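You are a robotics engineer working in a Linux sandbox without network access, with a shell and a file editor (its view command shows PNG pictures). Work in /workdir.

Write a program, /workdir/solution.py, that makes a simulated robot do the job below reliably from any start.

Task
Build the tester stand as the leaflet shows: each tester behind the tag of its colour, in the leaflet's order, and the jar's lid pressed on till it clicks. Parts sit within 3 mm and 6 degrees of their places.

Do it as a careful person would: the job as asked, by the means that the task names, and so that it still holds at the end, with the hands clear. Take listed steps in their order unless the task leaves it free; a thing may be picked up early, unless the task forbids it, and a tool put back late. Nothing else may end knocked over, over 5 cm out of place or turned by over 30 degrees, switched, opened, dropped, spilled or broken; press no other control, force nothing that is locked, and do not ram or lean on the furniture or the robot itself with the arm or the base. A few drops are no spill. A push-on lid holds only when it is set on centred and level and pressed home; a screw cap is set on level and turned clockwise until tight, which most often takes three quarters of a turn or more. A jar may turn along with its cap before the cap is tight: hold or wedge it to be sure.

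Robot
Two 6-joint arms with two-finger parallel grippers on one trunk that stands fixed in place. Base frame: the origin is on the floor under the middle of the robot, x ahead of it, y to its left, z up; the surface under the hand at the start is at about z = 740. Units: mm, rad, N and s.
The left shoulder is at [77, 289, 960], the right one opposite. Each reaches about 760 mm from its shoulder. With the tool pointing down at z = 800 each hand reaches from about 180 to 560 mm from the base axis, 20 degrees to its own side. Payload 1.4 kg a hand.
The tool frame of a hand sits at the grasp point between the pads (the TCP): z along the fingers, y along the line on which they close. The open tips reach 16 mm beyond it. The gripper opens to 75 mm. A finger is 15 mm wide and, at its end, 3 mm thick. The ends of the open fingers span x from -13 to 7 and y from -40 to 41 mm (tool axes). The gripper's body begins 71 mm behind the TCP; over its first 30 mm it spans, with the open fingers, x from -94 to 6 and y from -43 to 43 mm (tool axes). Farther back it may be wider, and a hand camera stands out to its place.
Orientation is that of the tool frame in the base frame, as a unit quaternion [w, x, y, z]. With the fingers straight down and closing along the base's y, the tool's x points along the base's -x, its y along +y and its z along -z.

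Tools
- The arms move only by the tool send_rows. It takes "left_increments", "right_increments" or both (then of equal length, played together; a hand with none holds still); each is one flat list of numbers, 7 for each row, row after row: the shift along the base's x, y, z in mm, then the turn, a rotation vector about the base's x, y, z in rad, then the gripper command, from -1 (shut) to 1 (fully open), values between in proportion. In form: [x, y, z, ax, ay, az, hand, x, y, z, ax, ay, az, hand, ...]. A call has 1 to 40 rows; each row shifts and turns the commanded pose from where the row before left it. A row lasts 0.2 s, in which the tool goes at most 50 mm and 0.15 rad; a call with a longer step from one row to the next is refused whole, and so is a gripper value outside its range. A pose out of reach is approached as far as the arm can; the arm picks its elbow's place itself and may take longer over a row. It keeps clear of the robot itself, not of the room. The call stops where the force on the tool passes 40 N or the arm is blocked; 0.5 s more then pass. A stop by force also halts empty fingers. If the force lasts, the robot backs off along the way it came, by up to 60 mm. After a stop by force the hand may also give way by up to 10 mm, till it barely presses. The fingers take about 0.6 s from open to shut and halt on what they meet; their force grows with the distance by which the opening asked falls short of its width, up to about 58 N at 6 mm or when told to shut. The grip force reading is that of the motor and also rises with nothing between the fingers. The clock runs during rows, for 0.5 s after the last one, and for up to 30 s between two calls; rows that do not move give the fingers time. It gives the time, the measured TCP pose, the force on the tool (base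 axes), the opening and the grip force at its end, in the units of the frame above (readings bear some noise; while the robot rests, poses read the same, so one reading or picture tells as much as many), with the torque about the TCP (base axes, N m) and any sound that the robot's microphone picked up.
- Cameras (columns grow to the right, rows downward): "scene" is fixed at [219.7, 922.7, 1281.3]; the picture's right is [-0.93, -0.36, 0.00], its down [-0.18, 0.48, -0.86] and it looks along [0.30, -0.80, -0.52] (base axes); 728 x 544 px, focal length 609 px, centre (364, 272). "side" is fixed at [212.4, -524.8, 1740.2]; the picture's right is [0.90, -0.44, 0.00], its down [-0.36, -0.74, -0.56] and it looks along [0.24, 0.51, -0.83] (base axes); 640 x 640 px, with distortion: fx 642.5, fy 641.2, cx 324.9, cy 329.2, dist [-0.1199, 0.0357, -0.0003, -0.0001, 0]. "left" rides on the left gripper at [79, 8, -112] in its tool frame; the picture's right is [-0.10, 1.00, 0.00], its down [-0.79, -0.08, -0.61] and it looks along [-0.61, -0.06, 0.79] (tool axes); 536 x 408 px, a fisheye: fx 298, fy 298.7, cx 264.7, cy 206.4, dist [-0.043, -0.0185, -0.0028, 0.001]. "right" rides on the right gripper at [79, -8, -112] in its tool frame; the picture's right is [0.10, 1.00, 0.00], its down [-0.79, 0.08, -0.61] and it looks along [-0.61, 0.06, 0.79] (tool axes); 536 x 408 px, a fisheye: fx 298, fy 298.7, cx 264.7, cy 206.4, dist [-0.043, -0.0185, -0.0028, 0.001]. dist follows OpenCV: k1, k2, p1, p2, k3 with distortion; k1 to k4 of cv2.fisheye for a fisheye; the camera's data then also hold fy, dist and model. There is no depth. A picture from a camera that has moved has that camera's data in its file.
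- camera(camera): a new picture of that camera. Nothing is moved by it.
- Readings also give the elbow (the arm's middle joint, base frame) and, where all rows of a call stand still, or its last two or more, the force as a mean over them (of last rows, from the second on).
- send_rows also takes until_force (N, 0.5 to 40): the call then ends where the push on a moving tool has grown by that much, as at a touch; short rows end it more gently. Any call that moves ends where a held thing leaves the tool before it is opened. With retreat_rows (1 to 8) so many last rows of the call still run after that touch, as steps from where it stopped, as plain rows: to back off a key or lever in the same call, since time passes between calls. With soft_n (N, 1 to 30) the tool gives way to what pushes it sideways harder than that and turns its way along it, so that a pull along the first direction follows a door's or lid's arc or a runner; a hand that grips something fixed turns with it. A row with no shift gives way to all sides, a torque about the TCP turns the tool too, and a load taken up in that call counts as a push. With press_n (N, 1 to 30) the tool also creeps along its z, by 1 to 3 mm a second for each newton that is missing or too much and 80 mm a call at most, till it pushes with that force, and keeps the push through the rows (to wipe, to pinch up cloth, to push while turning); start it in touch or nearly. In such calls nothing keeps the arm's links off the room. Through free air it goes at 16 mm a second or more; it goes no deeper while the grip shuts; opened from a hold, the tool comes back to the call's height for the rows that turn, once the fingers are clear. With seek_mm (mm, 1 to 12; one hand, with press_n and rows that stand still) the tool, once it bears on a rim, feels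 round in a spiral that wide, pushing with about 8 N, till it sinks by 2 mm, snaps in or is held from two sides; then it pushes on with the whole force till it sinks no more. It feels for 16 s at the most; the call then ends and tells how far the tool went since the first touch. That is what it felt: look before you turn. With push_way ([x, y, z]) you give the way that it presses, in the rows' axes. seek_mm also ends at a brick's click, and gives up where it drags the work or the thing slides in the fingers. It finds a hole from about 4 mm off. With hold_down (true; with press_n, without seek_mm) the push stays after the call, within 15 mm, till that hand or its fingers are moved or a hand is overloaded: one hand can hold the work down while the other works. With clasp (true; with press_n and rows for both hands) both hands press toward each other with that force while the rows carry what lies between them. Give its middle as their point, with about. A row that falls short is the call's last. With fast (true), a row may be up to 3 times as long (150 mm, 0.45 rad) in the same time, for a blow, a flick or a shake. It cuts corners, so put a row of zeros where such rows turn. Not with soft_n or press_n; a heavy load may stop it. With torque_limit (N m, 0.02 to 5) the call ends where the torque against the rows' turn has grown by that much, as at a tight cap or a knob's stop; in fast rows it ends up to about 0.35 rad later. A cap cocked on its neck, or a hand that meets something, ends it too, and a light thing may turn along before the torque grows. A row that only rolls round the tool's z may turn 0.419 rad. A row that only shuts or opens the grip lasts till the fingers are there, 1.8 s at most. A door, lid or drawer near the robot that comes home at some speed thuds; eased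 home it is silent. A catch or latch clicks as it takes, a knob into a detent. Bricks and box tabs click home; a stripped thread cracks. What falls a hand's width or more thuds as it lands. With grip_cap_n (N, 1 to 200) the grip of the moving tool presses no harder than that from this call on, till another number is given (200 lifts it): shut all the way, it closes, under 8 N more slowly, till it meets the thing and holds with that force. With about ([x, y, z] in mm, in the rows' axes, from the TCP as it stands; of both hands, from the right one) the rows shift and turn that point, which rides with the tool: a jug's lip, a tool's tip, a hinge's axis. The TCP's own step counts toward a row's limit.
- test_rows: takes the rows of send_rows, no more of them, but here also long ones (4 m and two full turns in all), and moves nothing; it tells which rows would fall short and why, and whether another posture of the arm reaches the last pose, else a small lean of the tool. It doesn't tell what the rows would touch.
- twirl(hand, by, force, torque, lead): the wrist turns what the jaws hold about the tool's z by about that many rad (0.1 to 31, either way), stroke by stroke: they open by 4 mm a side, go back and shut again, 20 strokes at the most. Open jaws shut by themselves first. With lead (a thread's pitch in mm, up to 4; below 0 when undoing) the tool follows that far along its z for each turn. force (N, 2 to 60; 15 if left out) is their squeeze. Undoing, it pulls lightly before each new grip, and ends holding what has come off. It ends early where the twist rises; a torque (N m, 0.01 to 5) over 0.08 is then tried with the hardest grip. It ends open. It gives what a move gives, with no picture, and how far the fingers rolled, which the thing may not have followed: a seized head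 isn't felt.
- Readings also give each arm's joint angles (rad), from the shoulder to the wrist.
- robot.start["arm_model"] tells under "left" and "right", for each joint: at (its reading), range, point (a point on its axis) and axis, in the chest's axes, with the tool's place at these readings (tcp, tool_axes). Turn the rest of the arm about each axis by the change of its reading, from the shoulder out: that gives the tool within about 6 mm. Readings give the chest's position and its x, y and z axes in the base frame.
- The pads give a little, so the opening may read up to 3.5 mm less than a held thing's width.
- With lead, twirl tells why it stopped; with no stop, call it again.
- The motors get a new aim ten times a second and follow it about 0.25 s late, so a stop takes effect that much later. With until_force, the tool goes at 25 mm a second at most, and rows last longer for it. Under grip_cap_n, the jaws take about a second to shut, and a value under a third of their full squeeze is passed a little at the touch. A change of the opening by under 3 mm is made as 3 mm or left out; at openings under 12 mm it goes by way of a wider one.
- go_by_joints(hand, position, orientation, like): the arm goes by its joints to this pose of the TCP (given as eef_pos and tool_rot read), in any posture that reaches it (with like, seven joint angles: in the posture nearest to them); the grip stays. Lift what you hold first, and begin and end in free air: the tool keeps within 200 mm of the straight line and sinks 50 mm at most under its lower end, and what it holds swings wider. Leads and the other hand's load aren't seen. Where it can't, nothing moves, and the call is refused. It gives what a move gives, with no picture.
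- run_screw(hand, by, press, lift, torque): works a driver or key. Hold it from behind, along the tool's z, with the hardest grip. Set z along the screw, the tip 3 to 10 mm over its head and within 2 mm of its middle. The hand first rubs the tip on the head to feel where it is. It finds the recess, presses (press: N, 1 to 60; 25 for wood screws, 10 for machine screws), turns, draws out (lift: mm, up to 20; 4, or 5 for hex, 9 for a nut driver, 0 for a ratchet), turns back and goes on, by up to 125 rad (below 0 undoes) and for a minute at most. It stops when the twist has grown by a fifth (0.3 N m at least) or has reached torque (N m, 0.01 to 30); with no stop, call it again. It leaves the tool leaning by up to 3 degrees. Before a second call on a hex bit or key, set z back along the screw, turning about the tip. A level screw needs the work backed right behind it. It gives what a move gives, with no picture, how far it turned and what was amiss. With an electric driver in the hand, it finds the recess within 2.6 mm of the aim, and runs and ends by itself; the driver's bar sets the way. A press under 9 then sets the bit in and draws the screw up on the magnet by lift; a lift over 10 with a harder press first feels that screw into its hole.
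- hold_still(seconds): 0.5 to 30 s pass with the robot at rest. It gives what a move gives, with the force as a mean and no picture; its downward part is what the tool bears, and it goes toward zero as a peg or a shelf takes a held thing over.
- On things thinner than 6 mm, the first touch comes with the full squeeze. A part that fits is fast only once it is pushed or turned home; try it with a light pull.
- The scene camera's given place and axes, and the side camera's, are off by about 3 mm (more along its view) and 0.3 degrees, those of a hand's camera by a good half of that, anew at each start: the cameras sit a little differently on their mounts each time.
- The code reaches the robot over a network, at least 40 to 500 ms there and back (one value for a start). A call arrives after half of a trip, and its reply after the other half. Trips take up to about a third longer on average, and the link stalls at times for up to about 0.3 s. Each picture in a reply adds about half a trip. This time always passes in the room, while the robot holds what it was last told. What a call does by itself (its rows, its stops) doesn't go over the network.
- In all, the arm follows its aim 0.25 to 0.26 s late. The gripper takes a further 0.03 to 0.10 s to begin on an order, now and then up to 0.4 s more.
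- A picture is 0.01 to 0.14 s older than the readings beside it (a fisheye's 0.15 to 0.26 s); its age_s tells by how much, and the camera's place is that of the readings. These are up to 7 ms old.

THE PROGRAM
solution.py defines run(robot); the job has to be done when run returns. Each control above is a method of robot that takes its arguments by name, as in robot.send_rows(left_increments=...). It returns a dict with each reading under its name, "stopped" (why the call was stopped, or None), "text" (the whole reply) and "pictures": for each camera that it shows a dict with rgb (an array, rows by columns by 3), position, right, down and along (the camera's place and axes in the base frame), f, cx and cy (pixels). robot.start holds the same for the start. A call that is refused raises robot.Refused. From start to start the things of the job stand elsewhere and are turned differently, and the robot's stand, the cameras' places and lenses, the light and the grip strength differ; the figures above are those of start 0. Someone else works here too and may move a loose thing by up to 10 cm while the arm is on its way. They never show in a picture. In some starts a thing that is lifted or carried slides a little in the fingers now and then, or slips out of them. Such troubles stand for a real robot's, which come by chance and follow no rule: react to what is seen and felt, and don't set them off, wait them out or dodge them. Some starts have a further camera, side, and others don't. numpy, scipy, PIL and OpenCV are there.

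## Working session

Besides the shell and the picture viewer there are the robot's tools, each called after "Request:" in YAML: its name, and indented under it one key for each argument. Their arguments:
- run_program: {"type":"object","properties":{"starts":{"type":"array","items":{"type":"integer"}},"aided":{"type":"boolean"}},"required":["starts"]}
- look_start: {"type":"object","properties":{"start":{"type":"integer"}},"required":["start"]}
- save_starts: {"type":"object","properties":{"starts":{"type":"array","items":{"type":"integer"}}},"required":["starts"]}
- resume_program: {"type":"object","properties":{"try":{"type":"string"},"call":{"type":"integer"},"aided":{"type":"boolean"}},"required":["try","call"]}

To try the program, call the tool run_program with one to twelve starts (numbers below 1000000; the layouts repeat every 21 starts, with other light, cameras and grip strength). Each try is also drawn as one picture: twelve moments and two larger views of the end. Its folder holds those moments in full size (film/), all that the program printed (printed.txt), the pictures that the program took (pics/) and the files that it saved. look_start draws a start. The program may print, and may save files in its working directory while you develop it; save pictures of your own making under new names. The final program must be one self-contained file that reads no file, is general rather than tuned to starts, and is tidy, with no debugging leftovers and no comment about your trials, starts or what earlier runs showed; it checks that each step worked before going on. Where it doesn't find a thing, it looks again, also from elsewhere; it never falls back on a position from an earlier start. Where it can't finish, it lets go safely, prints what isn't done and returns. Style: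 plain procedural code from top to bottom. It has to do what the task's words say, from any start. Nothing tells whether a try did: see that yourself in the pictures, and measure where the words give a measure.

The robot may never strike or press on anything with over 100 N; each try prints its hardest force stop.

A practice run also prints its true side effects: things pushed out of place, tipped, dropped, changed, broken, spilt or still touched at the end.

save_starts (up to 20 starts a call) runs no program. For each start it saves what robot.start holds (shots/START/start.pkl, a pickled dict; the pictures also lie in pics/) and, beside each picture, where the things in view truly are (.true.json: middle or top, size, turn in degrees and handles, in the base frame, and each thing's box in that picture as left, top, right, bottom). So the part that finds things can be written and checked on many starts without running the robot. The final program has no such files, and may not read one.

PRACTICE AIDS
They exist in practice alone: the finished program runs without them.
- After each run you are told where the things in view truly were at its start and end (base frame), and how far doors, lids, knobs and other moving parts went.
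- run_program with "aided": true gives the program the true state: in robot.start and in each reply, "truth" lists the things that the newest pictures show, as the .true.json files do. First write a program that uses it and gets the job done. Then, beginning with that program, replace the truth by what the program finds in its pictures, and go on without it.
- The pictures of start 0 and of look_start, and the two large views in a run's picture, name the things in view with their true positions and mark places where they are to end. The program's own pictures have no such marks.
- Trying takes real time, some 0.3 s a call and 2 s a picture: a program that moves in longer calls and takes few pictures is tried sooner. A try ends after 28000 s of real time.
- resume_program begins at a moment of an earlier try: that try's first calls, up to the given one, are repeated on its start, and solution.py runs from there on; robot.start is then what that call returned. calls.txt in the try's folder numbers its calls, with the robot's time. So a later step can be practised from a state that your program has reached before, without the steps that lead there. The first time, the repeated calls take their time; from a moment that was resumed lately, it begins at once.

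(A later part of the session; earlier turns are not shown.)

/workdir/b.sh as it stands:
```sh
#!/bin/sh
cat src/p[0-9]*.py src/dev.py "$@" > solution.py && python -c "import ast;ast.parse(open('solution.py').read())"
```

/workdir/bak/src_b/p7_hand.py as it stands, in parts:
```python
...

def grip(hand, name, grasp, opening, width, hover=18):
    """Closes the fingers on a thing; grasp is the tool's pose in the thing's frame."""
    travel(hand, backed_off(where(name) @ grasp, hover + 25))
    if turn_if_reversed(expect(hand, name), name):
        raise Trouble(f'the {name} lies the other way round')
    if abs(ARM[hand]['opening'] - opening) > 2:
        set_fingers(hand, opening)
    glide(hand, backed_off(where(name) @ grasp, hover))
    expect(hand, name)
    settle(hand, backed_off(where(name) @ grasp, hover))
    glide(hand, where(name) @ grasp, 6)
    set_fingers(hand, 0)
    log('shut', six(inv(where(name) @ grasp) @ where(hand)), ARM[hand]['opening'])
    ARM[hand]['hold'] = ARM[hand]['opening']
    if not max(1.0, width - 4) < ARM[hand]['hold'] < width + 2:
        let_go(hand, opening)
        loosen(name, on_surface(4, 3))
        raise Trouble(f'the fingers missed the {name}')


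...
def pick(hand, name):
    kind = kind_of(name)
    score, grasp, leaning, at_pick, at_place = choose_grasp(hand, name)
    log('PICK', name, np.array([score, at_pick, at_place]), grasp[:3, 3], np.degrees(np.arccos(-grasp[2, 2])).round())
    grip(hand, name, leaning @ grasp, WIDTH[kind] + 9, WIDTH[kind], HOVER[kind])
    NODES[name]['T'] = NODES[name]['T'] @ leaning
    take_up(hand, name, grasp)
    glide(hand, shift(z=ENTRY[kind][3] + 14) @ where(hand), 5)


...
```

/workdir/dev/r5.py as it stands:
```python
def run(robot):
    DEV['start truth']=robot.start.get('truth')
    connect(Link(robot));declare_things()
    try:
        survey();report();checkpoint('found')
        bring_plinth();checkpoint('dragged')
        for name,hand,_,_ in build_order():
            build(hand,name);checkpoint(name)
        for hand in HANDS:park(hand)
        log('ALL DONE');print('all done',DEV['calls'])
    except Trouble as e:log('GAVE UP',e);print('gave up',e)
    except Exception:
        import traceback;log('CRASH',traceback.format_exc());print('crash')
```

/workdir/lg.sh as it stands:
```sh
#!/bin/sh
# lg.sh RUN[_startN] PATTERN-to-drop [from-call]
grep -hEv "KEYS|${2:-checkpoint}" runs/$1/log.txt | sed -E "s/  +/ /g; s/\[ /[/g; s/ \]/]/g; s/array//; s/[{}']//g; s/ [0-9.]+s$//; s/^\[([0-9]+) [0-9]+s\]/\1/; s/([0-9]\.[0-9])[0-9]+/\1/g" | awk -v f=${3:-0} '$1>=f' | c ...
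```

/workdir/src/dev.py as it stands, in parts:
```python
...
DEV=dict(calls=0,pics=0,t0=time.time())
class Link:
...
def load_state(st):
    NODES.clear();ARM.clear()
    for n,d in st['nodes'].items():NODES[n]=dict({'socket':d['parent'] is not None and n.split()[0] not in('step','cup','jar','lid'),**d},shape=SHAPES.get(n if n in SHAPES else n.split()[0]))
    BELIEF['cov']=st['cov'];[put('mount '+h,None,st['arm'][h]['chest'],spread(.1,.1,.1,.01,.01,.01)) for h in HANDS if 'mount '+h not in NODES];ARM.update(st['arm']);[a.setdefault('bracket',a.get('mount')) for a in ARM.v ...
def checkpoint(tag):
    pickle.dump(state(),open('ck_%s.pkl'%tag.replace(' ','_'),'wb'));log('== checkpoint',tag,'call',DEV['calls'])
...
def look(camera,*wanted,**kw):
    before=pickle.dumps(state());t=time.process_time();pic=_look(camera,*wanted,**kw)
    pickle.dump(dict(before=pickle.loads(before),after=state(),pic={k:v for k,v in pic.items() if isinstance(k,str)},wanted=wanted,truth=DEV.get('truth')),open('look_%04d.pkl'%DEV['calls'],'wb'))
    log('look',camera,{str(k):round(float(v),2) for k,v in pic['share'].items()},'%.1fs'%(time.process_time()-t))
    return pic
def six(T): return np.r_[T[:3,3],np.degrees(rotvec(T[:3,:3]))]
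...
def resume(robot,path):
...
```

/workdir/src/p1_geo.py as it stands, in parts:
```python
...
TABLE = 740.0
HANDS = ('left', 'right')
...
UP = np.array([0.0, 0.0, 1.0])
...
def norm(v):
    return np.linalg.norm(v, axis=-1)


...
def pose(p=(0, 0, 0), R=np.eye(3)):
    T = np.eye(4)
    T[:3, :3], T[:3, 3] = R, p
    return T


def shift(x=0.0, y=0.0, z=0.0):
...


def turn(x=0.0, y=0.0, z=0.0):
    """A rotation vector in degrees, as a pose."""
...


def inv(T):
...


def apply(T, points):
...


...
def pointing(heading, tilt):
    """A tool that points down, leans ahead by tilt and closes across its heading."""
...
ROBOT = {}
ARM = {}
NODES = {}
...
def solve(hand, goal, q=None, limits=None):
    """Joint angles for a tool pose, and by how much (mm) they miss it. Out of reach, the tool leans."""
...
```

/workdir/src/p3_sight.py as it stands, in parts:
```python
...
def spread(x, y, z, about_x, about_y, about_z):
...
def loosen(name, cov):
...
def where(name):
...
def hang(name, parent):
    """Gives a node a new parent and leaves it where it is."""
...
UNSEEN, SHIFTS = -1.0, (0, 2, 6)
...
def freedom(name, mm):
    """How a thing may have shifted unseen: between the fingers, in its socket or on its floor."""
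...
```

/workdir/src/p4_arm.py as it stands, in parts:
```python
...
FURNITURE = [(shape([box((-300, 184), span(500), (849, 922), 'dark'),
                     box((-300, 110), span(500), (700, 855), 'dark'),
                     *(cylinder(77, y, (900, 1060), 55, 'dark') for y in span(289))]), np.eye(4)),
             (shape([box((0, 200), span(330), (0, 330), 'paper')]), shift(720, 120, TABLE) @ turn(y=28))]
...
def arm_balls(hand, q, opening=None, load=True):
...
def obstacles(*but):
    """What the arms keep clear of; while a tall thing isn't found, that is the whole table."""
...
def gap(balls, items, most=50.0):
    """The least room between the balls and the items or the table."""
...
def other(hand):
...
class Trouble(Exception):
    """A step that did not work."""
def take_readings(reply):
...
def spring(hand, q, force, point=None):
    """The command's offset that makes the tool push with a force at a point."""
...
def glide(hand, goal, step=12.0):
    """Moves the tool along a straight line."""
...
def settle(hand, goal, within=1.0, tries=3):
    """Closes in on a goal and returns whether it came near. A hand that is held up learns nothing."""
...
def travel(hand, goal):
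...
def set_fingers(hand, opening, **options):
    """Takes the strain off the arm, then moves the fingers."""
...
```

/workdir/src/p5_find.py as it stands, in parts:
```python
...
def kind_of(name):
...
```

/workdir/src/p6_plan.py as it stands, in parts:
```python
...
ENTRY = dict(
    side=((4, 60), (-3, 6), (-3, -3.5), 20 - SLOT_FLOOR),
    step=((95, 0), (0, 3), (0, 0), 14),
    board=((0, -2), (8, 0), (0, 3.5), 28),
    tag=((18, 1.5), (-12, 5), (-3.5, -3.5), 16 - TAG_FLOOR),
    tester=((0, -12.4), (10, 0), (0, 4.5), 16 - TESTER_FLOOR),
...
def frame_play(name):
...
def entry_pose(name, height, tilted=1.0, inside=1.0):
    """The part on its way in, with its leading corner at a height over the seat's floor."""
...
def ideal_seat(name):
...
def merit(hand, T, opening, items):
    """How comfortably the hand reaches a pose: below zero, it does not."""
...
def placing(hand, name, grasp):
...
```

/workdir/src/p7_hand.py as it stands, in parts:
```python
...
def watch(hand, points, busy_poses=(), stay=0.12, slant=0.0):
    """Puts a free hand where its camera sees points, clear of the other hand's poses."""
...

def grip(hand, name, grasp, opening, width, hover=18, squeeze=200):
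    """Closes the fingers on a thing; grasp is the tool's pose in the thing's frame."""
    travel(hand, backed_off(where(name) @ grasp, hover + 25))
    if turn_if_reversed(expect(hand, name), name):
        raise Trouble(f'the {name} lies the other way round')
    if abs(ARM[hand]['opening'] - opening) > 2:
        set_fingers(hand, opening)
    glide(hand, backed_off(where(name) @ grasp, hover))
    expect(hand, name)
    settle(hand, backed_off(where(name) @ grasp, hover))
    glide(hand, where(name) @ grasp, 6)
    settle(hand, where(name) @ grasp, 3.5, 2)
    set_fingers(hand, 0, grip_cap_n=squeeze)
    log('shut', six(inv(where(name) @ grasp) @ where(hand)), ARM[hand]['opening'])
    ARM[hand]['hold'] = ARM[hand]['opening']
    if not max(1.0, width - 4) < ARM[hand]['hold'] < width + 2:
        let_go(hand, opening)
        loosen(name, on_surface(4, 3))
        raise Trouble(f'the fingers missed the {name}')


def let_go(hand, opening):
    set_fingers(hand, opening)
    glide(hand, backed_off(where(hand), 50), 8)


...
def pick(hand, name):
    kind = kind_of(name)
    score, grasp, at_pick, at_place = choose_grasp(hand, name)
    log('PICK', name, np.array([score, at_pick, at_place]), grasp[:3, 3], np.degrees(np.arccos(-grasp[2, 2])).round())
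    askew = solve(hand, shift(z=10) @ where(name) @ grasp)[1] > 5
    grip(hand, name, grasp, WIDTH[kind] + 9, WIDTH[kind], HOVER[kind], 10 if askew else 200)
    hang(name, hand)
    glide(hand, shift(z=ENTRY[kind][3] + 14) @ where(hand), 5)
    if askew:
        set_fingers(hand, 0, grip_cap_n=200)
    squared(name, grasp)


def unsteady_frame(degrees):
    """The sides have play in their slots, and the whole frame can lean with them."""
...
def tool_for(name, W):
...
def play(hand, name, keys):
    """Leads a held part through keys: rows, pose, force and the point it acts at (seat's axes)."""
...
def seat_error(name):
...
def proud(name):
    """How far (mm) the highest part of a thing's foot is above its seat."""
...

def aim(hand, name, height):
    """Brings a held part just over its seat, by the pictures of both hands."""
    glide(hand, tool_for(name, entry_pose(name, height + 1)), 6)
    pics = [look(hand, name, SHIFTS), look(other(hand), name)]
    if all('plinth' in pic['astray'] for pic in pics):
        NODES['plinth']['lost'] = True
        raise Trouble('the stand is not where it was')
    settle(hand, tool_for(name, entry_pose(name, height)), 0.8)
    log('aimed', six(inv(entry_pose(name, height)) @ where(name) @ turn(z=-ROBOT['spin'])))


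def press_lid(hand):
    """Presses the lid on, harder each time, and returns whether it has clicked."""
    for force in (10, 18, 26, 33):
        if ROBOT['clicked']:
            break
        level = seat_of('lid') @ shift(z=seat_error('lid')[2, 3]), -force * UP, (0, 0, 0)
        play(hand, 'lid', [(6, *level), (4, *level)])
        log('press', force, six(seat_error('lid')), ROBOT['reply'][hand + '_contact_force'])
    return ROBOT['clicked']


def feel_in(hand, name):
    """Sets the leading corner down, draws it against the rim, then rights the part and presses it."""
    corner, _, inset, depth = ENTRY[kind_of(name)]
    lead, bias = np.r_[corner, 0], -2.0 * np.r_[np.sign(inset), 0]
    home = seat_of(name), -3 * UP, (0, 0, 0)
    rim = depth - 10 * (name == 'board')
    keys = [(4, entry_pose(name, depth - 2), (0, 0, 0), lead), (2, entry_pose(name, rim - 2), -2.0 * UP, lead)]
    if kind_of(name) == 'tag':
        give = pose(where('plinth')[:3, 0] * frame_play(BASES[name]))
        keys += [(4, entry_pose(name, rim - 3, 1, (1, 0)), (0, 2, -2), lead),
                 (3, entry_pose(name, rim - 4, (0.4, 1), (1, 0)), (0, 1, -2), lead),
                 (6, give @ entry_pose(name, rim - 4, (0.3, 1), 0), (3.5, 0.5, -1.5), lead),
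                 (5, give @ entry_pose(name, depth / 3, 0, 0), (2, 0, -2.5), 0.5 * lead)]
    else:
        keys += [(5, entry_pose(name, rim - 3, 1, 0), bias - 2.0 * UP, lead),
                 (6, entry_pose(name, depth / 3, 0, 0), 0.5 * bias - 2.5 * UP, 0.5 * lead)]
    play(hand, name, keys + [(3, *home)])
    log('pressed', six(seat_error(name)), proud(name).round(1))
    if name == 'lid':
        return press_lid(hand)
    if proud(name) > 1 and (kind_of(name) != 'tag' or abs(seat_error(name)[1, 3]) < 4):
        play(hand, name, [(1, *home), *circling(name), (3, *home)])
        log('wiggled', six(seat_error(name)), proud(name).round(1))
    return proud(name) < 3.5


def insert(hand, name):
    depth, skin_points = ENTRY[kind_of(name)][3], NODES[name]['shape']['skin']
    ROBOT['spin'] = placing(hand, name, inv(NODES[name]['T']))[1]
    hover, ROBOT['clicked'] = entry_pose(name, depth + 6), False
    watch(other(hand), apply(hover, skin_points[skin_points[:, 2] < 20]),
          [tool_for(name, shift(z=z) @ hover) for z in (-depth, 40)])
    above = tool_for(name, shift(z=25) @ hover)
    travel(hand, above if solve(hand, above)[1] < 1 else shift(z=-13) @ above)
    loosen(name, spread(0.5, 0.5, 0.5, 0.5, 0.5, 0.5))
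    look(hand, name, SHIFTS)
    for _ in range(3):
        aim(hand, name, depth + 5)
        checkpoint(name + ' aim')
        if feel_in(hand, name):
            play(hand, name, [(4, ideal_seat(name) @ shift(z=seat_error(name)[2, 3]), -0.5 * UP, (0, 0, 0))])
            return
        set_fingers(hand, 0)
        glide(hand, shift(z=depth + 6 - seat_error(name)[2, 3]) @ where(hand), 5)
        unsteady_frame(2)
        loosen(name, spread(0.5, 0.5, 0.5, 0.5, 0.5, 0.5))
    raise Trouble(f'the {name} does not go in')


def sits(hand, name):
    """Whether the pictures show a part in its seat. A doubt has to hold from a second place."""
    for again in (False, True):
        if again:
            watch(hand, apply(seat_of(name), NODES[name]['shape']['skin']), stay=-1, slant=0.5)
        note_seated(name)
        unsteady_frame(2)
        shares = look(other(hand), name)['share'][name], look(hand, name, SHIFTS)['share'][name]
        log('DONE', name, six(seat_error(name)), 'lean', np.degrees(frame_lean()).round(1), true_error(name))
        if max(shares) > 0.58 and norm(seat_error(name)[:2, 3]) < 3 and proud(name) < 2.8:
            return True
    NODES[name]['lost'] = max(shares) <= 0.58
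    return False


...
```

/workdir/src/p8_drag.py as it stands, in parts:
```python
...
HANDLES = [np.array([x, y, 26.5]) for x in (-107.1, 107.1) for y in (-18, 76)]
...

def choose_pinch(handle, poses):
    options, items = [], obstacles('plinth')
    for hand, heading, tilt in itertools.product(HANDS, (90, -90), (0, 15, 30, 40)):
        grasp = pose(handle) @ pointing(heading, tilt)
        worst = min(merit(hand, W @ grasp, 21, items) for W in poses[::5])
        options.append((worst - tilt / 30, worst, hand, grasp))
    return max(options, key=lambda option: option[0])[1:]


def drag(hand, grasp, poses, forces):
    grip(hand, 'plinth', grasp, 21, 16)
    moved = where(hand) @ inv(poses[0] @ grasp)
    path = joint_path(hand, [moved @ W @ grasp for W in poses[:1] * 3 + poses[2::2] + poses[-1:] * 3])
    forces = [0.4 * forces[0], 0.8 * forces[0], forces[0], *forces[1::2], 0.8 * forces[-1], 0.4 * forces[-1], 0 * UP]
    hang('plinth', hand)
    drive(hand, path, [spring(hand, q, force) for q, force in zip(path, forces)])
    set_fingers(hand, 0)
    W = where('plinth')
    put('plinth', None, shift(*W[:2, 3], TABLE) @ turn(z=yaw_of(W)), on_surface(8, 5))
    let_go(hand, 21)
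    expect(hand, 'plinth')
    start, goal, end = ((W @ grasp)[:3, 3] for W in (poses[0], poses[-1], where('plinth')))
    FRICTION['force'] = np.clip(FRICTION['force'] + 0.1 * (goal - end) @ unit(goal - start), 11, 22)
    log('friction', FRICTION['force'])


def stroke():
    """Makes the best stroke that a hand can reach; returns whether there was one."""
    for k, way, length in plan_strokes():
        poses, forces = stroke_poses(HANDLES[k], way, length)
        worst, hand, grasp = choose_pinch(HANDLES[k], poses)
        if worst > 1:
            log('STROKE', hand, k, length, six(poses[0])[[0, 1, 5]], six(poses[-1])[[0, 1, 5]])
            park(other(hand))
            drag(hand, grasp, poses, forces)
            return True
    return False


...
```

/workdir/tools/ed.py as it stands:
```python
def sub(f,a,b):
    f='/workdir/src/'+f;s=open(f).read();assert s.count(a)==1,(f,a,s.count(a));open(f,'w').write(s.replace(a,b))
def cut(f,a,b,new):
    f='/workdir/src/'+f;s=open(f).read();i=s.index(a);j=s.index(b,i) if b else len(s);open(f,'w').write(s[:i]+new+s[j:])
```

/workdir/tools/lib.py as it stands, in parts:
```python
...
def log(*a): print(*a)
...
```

```bash
cd /workdir && cat > dev/x2.py <<'E'
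def run(robot):
    resume(robot,'022_start11/ck_tester_green.pkl')
    load_state(pickle.load(open('/workdir/runs/022_start11/look_0429.pkl','rb'))['after']);ROBOT['link']=Link(robot)
    take_readings(robot.start)
    for cap in (20,200,200):
        r=robot.send_rows(right_increments=[0,0,0,0,0,0,-1]*2,grip_cap_n=cap);take_readings(r);print(cap,r['t'],r['right_opening'],r['right_grip_force'],r['right_eef_pos'],r.get('heard'))
        p=look('side');print([ (t['centre'],t['tilt']) for t in DEV['truth'] if 'blue tester' in t['name']])
    for k in range(2):
        r=robot.send_rows(right_increments=[0,0,5,0,0,0,-1]*4);take_readings(r);print(cap,r['t'],r['right_opening'],r['right_grip_force'],r['right_eef_pos'],r.get('heard'))
        p=look('side');print([ (t['centre'],t['tilt']) for t in DEV['truth'] if 'blue tester' in t['name']])
        look('right');look('scene')
E
./b.sh dev/x2.py
```

```text
(no output)
```

Request:
resume_program:
  try: "022_start11"
  call: 434
  aided: true

```text
start 11: the program ran to its end; ended at 758 s after 14 calls; force stops 0; side effects: ts tester blue is still touched; picture: runs/027_start11/film.png
truly, at the start (base frame, mm): pink stone plinth middle [542.0, 142.0, 750.0], turned -96.0 degrees; stepped side middle [620.0, 476.0, 825.0], turned -3.0 degrees; stepped side middle [663.0, 474.0, 825.0], turned -3.0 degrees; wooden step middle [307.0, 339.0, 748.0], turned -69.0 degrees; wooden step middle [475.0, 415.0, 754.0], turned -83.0 degrees; name board middle [572.0, 423.0, 778.0], turned -93.0 degrees; red scent tag middle [469.0, -129.0, 763.0], turned -91.0 degrees; red tester middle [582.0, -202.0, 784.0], turned -91.0 degrees; orange scent tag middle [466.0, -269.0, 763.0], turned -91.0 degrees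; orange tester middle [643.0, -133.0, 784.0], turned -91.0 degrees; yellow scent tag middle [429.0, -129.0, 763.0], turned -91.0 degrees; yellow tester middle [642.0, -203.0, 784.0], turned -91.0 degrees; green scent tag middle [468.0, -199.0, 763.0], turned -91.0 degrees; green tester middle [580.0, -272.0, 784.0], turned -91.0 degrees; blue scent tag middle [426.0, -269.0, 763.0], turned -91.0 degrees; blue tester middle [640.0, -273.0, 784.0], turned -91.0 degrees
truly, at the end (base frame, mm): pink stone plinth middle [401.0, 109.0, 750.0], turned -50.0 degrees; stepped side middle [483.0, 55.0, 825.0], turned -50.0 degrees; stepped side middle [360.0, 200.0, 825.0], turned -50.0 degrees; wooden step middle [433.0, 137.0, 832.0], turned -50.0 degrees; wooden step middle [395.0, 104.0, 798.0], turned -50.0 degrees; name board middle [459.0, 160.0, 905.0], turned -50.0 degrees; red scent tag middle [383.0, 171.0, 846.0], turned -50.0 degrees; red tester middle [402.0, 186.0, 864.0], turned -60.0 degrees; orange scent tag middle [421.0, 127.0, 846.0], turned -50.0 degrees; orange tester middle [439.0, 142.0, 864.0], turned -59.0 degrees; yellow scent tag middle [459.0, 83.0, 846.0], turned -50.0 degrees; yellow tester middle [476.0, 98.0, 864.0], turned -58.0 degrees; green scent tag middle [345.0, 137.0, 812.0], turned -50.0 degrees; green tester middle [363.0, 154.0, 830.0], turned -40.0 degrees; blue scent tag middle [382.0, 94.0, 812.0], turned -50.0 degrees; blue tester middle [638.0, -274.0, 815.0], turned -92.0 degrees
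20 746.4 17.0 16.4 [640.1, -275.6, 816.7] None
[([639.0, -274.0, 786.0], 1)]
200 748.4 16.6 52.9 [640.1, -275.7, 816.5] None
[([639.0, -274.0, 785.0], 1)]
200 750.4 16.6 53.1 [640.1, -275.7, 816.5] None
[([639.0, -274.0, 785.0], 1)]
200 752.8 16.6 53.3 [639.7, -275.6, 829.1] None
[([639.0, -274.0, 798.0], 1)]
200 756.5 16.6 53.4 [639.4, -275.9, 846.0] None
[([638.0, -274.0, 815.0], 1)]
```

```bash
cd /workdir && python - <<'E'
exec(open('/workdir/tools/ed.py').read())
sub('p7_hand.py','def grip(hand, name, grasp, opening, width, hover=18, squeeze=200):\n    """Closes the fingers on a thing;','def grip(hand, name, grasp, opening, width, hover=18):\n    """Closes the fingers gently on a thing;')
sub('p7_hand.py','set_fingers(hand, 0, grip_cap_n=squeeze)','set_fingers(hand, 0, grip_cap_n=14)')
sub('p7_hand.py','''def let_go(''','''def squeeze(hand):
    set_fingers(hand, 0, grip_cap_n=200)


def let_go(''')
sub('p7_hand.py','''HOVER[kind], 10 if askew else 200)
    hang(name, hand)
''','''HOVER[kind])
    hang(name, hand)
    if not askew:
        squeeze(hand)
''')
sub('p7_hand.py','''    if askew:
        set_fingers(hand, 0, grip_cap_n=200)
''','''    if askew:
        squeeze(hand)
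''')
sub('p8_drag.py',"""    grip(hand, 'plinth', grasp, 21, 16)
""","""    grip(hand, 'plinth', grasp, 21, 16)
    squeeze(hand)
""")
sub('p6_plan.py',"step=((95, 0), (0, 3), (0, 0), 14),","step=((95, 0), (0, 3), (0, -1), 14),")
cut('p7_hand.py','def aim(','def press_lid(','''def aim(hand, name):
    """Brings a held part just over its seat, by the pictures of both hands; returns whether it got there.

    A step comes in from the front, as there is no room behind it.
    """
    depth, front = ENTRY[kind_of(name)][3], shift(y=-1.0 * (kind_of(name) == 'step'))
    above = tool_for(name, entry_pose(name, depth + 31) @ np.linalg.matrix_power(front, 16))
    travel(hand, above if solve(hand, above)[1] < 1 else shift(z=-13) @ above)
    loosen(name, spread(0.5, 0.5, 0.5, 0.5, 0.5, 0.5))
    look(hand, name, SHIFTS)
    glide(hand, tool_for(name, entry_pose(name, depth + 6) @ np.linalg.matrix_power(front, 7)), 6)
    pics = [look(hand, name, SHIFTS), look(other(hand), name)]
    if all('plinth' in pic['astray'] for pic in pics):
        NODES['plinth']['lost'] = True
        raise Trouble('the stand is not where it was')
    near = settle(hand, tool_for(name, entry_pose(name, depth + 5)), 0.8)
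    log('aimed', six(inv(entry_pose(name, depth + 5)) @ where(name) @ turn(z=-ROBOT['spin'])))
    return near


''')
sub('p7_hand.py','''    depth, front = ENTRY[kind_of(name)][3], shift(y=-1.0 * (kind_of(name) == 'step'))
    above = tool_for(name, entry_pose(name, depth + 31) @ np.linalg.matrix_power(front, 16))
''','''    depth, standoff = ENTRY[kind_of(name)][3], 16 * (kind_of(name) == 'step')
    above = tool_for(name, entry_pose(name, depth + 31) @ shift(y=-standoff))
''')
sub('p7_hand.py','np.linalg.matrix_power(front, 7)','shift(y=-0.4 * standoff)')
sub('p7_hand.py','''    return proud(name) < 3.5
''','''    return -5 < proud(name) < 3.5 and norm(seat_error(name)[:2, 3]) < 6 + frame_play(name)
''')
cut('p7_hand.py','def insert(','def sits(','''def insert(hand, name):
    depth, skin_points = ENTRY[kind_of(name)][3], NODES[name]['shape']['skin']
    ROBOT['spin'] = placing(hand, name, inv(NODES[name]['T']))[1]
    hover, ROBOT['clicked'] = entry_pose(name, depth + 6), False
    watch(other(hand), apply(hover, skin_points[skin_points[:, 2] < 20]),
          [tool_for(name, shift(z=z) @ hover) for z in (-depth, 40)])
    for _ in range(3):
        near = aim(hand, name)
        checkpoint(name + ' aim')
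        if near and feel_in(hand, name):
            play(hand, name, [(4, ideal_seat(name) @ shift(z=seat_error(name)[2, 3]), -0.5 * UP, (0, 0, 0))])
            return
        set_fingers(hand, 0)
        glide(hand, shift(z=max(10, depth + 10 - seat_error(name)[2, 3])) @ where(hand), 5)
        unsteady_frame(2)
    raise Trouble(f'the {name} does not go in')


''')
cut('p8_drag.py','def choose_pinch(','def drag(','''def choose_pinch(handle, poses, force):
    """The best hand and grasp for a stroke. The command runs ahead of the hand, and it too needs room."""
    options, items = [], obstacles('plinth')
    for hand, heading, tilt in itertools.product(HANDS, (90, -90), (0, 15, 30, 40)):
        grasp = pose(handle) @ pointing(heading, tilt)
        worst = min(merit(hand, W @ grasp, 21, items) for W in poses[::5])
        if worst > 1:
            q = solve(hand, poses[-1] @ grasp)[0]
            balls = arm_balls(hand, q + spring(hand, q, force), 16)
            worst = min(worst, 5 + gap(balls[balls[:, 2] > TABLE + 60], FURNITURE))
        options.append((worst - tilt / 30, worst, hand, grasp))
    return max(options, key=lambda option: option[0])[1:]


''')
sub('p8_drag.py','choose_pinch(HANDLES[k], poses)','choose_pinch(HANDLES[k], poses, forces[-1])')
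E
cat tools/t10.py; ./lg.sh 022_start1 "look|guess|checkpoint|watch" | head -24;./lg.sh 022_start2 "look|guess|checkpoint|watch" | head -24
```

```text
exec(open('/workdir/tools/lib.py').read())
rng=np.random.default_rng(1)
for n in map(int,sys.argv[1:]):
    begin(n);o=[];t=time.time();room=0
    for _ in range(16):
        for k,way,length in plan_strokes():
            poses,forces=stroke_poses(HANDLES[k],way,length);w,hand,g=choose_pinch(HANDLES[k],poses)
            if w>1:
                c=crowding(np.array([[*W[:2,3],yaw_of(W)] for W in poses])).max();room=max(room,c)
                NODES['plinth']['T']=poses[-1]@shift(*rng.normal(0,2.5,2))@turn(z=rng.normal(0,1));o.append(hand[0]+str(length));break
        else:break
    s=plinth_state();print(n,' '.join(o),s[0].round(),'mis %.1f room end %d least %d'%(misplacement(s)[0],48-26*crowding(s)[0]**(1/3),48-26*room**(1/3)),'%.0fs'%(time.time()-t),flush=True)
12 FOUND pl 1/0 | le 1/0 | ri 1/0 | st 1/0 | st 1/0 | cup l [106, 84] | jar r [-41, -63] | lid r [40, -64]
12 STROKE left 0 100 [499.5 122.8 -4.6] [400.2 125.5 -7.5]
25 shut [-1.9 3.0 -9.6 -0.6 -0.2 0.0] 0.0
27 TROUBLE the fingers missed the plinth
27 STROKE left 0 100 [499.7 122.7 -4.6] [400.4 125.3 -7.5]
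36 shut [0.3 -0.1 1.3 0.0 0.3 0.0] 15.5
41 friction 15.3
41 STROKE left 2 75 [398.8 125.5 -7.0] [331.4 123.8 -15.5]
50 shut [0.1 -0.3 1.3 0.1 0.0 -0.0] 15.5
55 friction 15.3
55 STROKE left 1 100 [332.0 124.0 -16.0] [394.1 109.6 -35.0]
64 shut [1.2 0.1 -2.0 0.0 0.2 0.2] 15.5
69 friction 15.4
69 PICK side 1 [10.8 9.8 9.8] [0. 50. 108.] 40.0
79 shut [0.1 0.7 -1.3 -0.0 0.2 -0.0] 19.2
89 aimed [0.3 -0.1 -1.8 0.1 -0.2 -0.5]
90 pressed [-0.1 1.4 -1.1 0.0 0.3 -0.0] -1.1
92 relaxed [0.6 1.1 -0.2 0.0 -0.4 -0.1]
96 DONE side 1 [0.0 0.3 -0.0 -0.0 -0.3 -0.0] lean -0.1 (([0.6, 1.1, 0. , 0.]), 0)
96 PICK side 2 [9.7 9.8 9.7] [0. 50. 108.] 50.0
102 shut [-1.1 -0.9 -1.1 0.1 -0.0 0.3] 19.2
109 aimed [-0.0 -0.6 -0.4 -0.2 0.2 0.0]
110 pressed [-0.6 0.1 -0.3 -0.2 0.0 -0.0] -0.1
112 relaxed [0.6 -0.1 0.4 -0.1 -0.1 0.1]
12 FOUND pl 3/0 | le 2/0 | ri 3/0 | st 2/0 | st 2/0 | cup l [58, 37] | jar r [-57, -61] | lid r [40, -64]
12 STROKE left 2 125 [522.8 183.4 179.2] [427.2 136.2 -163.8]
20 shut [0.9 0.7 -0.6 -0.0 -0.1 -0.2] 15.4
25 friction 15.8
25 STROKE left 0 150 [429.1 139.1 -163.6] [357.9 199.3 -133.0]
36 shut [0.1 -0.2 -11.7 -0.1 0.1 0.1] 0.0
38 TROUBLE the fingers missed the plinth
38 STROKE left 0 150 [430.2 138.7 -163.7] [359.0 198.9 -133.1]
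47 shut [1.7 1.0 0.1 0.1 0.1 -0.1] 15.4
52 friction 14.9
52 STROKE left 3 150 [354.2 201.9 -131.8] [434.7 162.1 -102.2]
61 shut [-0.7 0.7 -3.3 -0.1 -0.1 0.0] 15.4
66 friction 14.3
66 STROKE left 3 50 [439.5 156.1 -101.9] [457.8 175.6 -91.4]
75 shut [-0.9 -1.5 -2.6 -0.2 0.0 -0.0] 15.4
80 friction 12.8
80 STROKE left 1 150 [467.9 176.5 -88.6] [385.7 176.1 -57.7]
89 shut [1.2 -0.1 -0.6 0.1 0.2 0.0] 15.4
94 friction 12.6
94 STROKE left 0 25 [385.1 183.0 -57.6] [387.3 163.5 -53.6]
103 shut [-0.4 -0.3 -0.1 -0.3 0.1 0.0] 15.4
108 friction 12.9
108 PICK side 1 [9.6 9.7 9.6] [0. 50. 108.] 50.0
116 shut [-1.4 0.8 -0.6 0.0 -0.3 0.0] 19.2
```

```bash
cd /workdir && python - <<'E'
exec(open('/workdir/tools/ed.py').read())
cut('p7_hand.py','''    settle(hand, where(name) @ grasp, 3.5, 2)''','def squeeze(','''    if settle(hand, where(name) @ grasp, 3.5, 2):
        set_fingers(hand, 0, grip_cap_n=14)
    log('shut', six(inv(where(name) @ grasp) @ where(hand)), ARM[hand]['opening'])
    ARM[hand]['hold'] = ARM[hand]['opening']
    if not max(1.0, width - 4) < ARM[hand]['hold'] < width + 2:
        let_go(hand, opening)
        loosen(name, freedom(name, 4))
        raise Trouble(f'the fingers missed the {name}')


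''')
E
sed -i 's/choose_pinch(HANDLES\[k\],poses)/choose_pinch(HANDLES[k],poses,forces[-1])/' tools/t10.py
grep -H TROUBLE runs/022_*/log.txt | sed -E 's/runs.022_//; s/.log.txt:\[([0-9]+) [0-9]+s\] TROUBLE/ \1/' | grep -v "out of reach" | cut -c1-80 | head -50; python tools/t10.py 3 7 8 14 2>&1 | tail
```

```text
start1 27 the fingers missed the plinth
start11 437 the fingers missed the tester blue
start11 440 the tester blue is not where it was
start11 453 the tester blue cannot be found
start11 465 the tester blue cannot be found
start11 477 the tester blue cannot be found
start11 489 the tester blue cannot be found
start2 38 the fingers missed the plinth
start2 196 the step 1 does not go in
start2 216 the step 1 does not sit in its place
start2 228 the step 1 cannot be found
start2 240 the step 1 cannot be found
start2 252 the step 1 cannot be found
start2 264 the step 1 cannot be found
start3 44 the fingers missed the plinth
start3 126 the arm was stopped on its way
start3 127 the arm was stopped on its way
start3 128 the arm was stopped on its way
start3 129 the arm was stopped on its way
start3 130 the arm was stopped on its way
start3 131 the arm was stopped on its way
start4 62 the fingers missed the plinth
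start4 89 the fingers missed the plinth
start4 103 the fingers missed the plinth
start4 226 the step 1 does not sit in its place
start4 239 the step 1 cannot be found
start4 251 the step 1 cannot be found
start4 263 the step 1 cannot be found
start4 275 the step 1 cannot be found
start4 287 the step 1 cannot be found
start5 178 the step 2 does not sit in its place
start5 190 the step 2 cannot be found
start5 201 the step 2 cannot be found
start5 212 the step 2 cannot be found
start5 223 the step 2 cannot be found
start5 234 the step 2 cannot be found
start6 162 the step 1 does not go in
start6 194 the step 1 does not go in
start6 214 the step 1 does not sit in its place
start6 226 the step 1 cannot be found
start6 238 the step 1 cannot be found
start6 250 the step 1 cannot be found
start7 82 the fingers missed the plinth
start7 95 the fingers missed the plinth
start7 108 the fingers missed the plinth
start7 121 the fingers missed the plinth
start7 149 the fingers missed the plinth
start7 162 the fingers missed the plinth
start7 175 the fingers missed the plinth
start7 216 the fingers missed the plinth
3 l75 l100 l150 l125 [392. 135. -33.] mis 1.3 room end 44 least 27 15s
7 r100 l50 r125 l125 l100 l75 r150 r50 l50 [405.  21. -35.] mis 0.6 room end 38 least 25 30s
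8 r75 l150 l50 l25 l150 l100 l100 l75 [392. 130. -43.] mis 0.4 room end 25 least 20 29s
14 l125 l75 l125 l50 l125 l25 l75 r25 l25 l25 l25 r100 [412.  69. -41.] mis 0.1 room end 9 least 9 39s
```

```bash
cd /workdir && ./b.sh dev/r5.py
```

```text
(no output)
```

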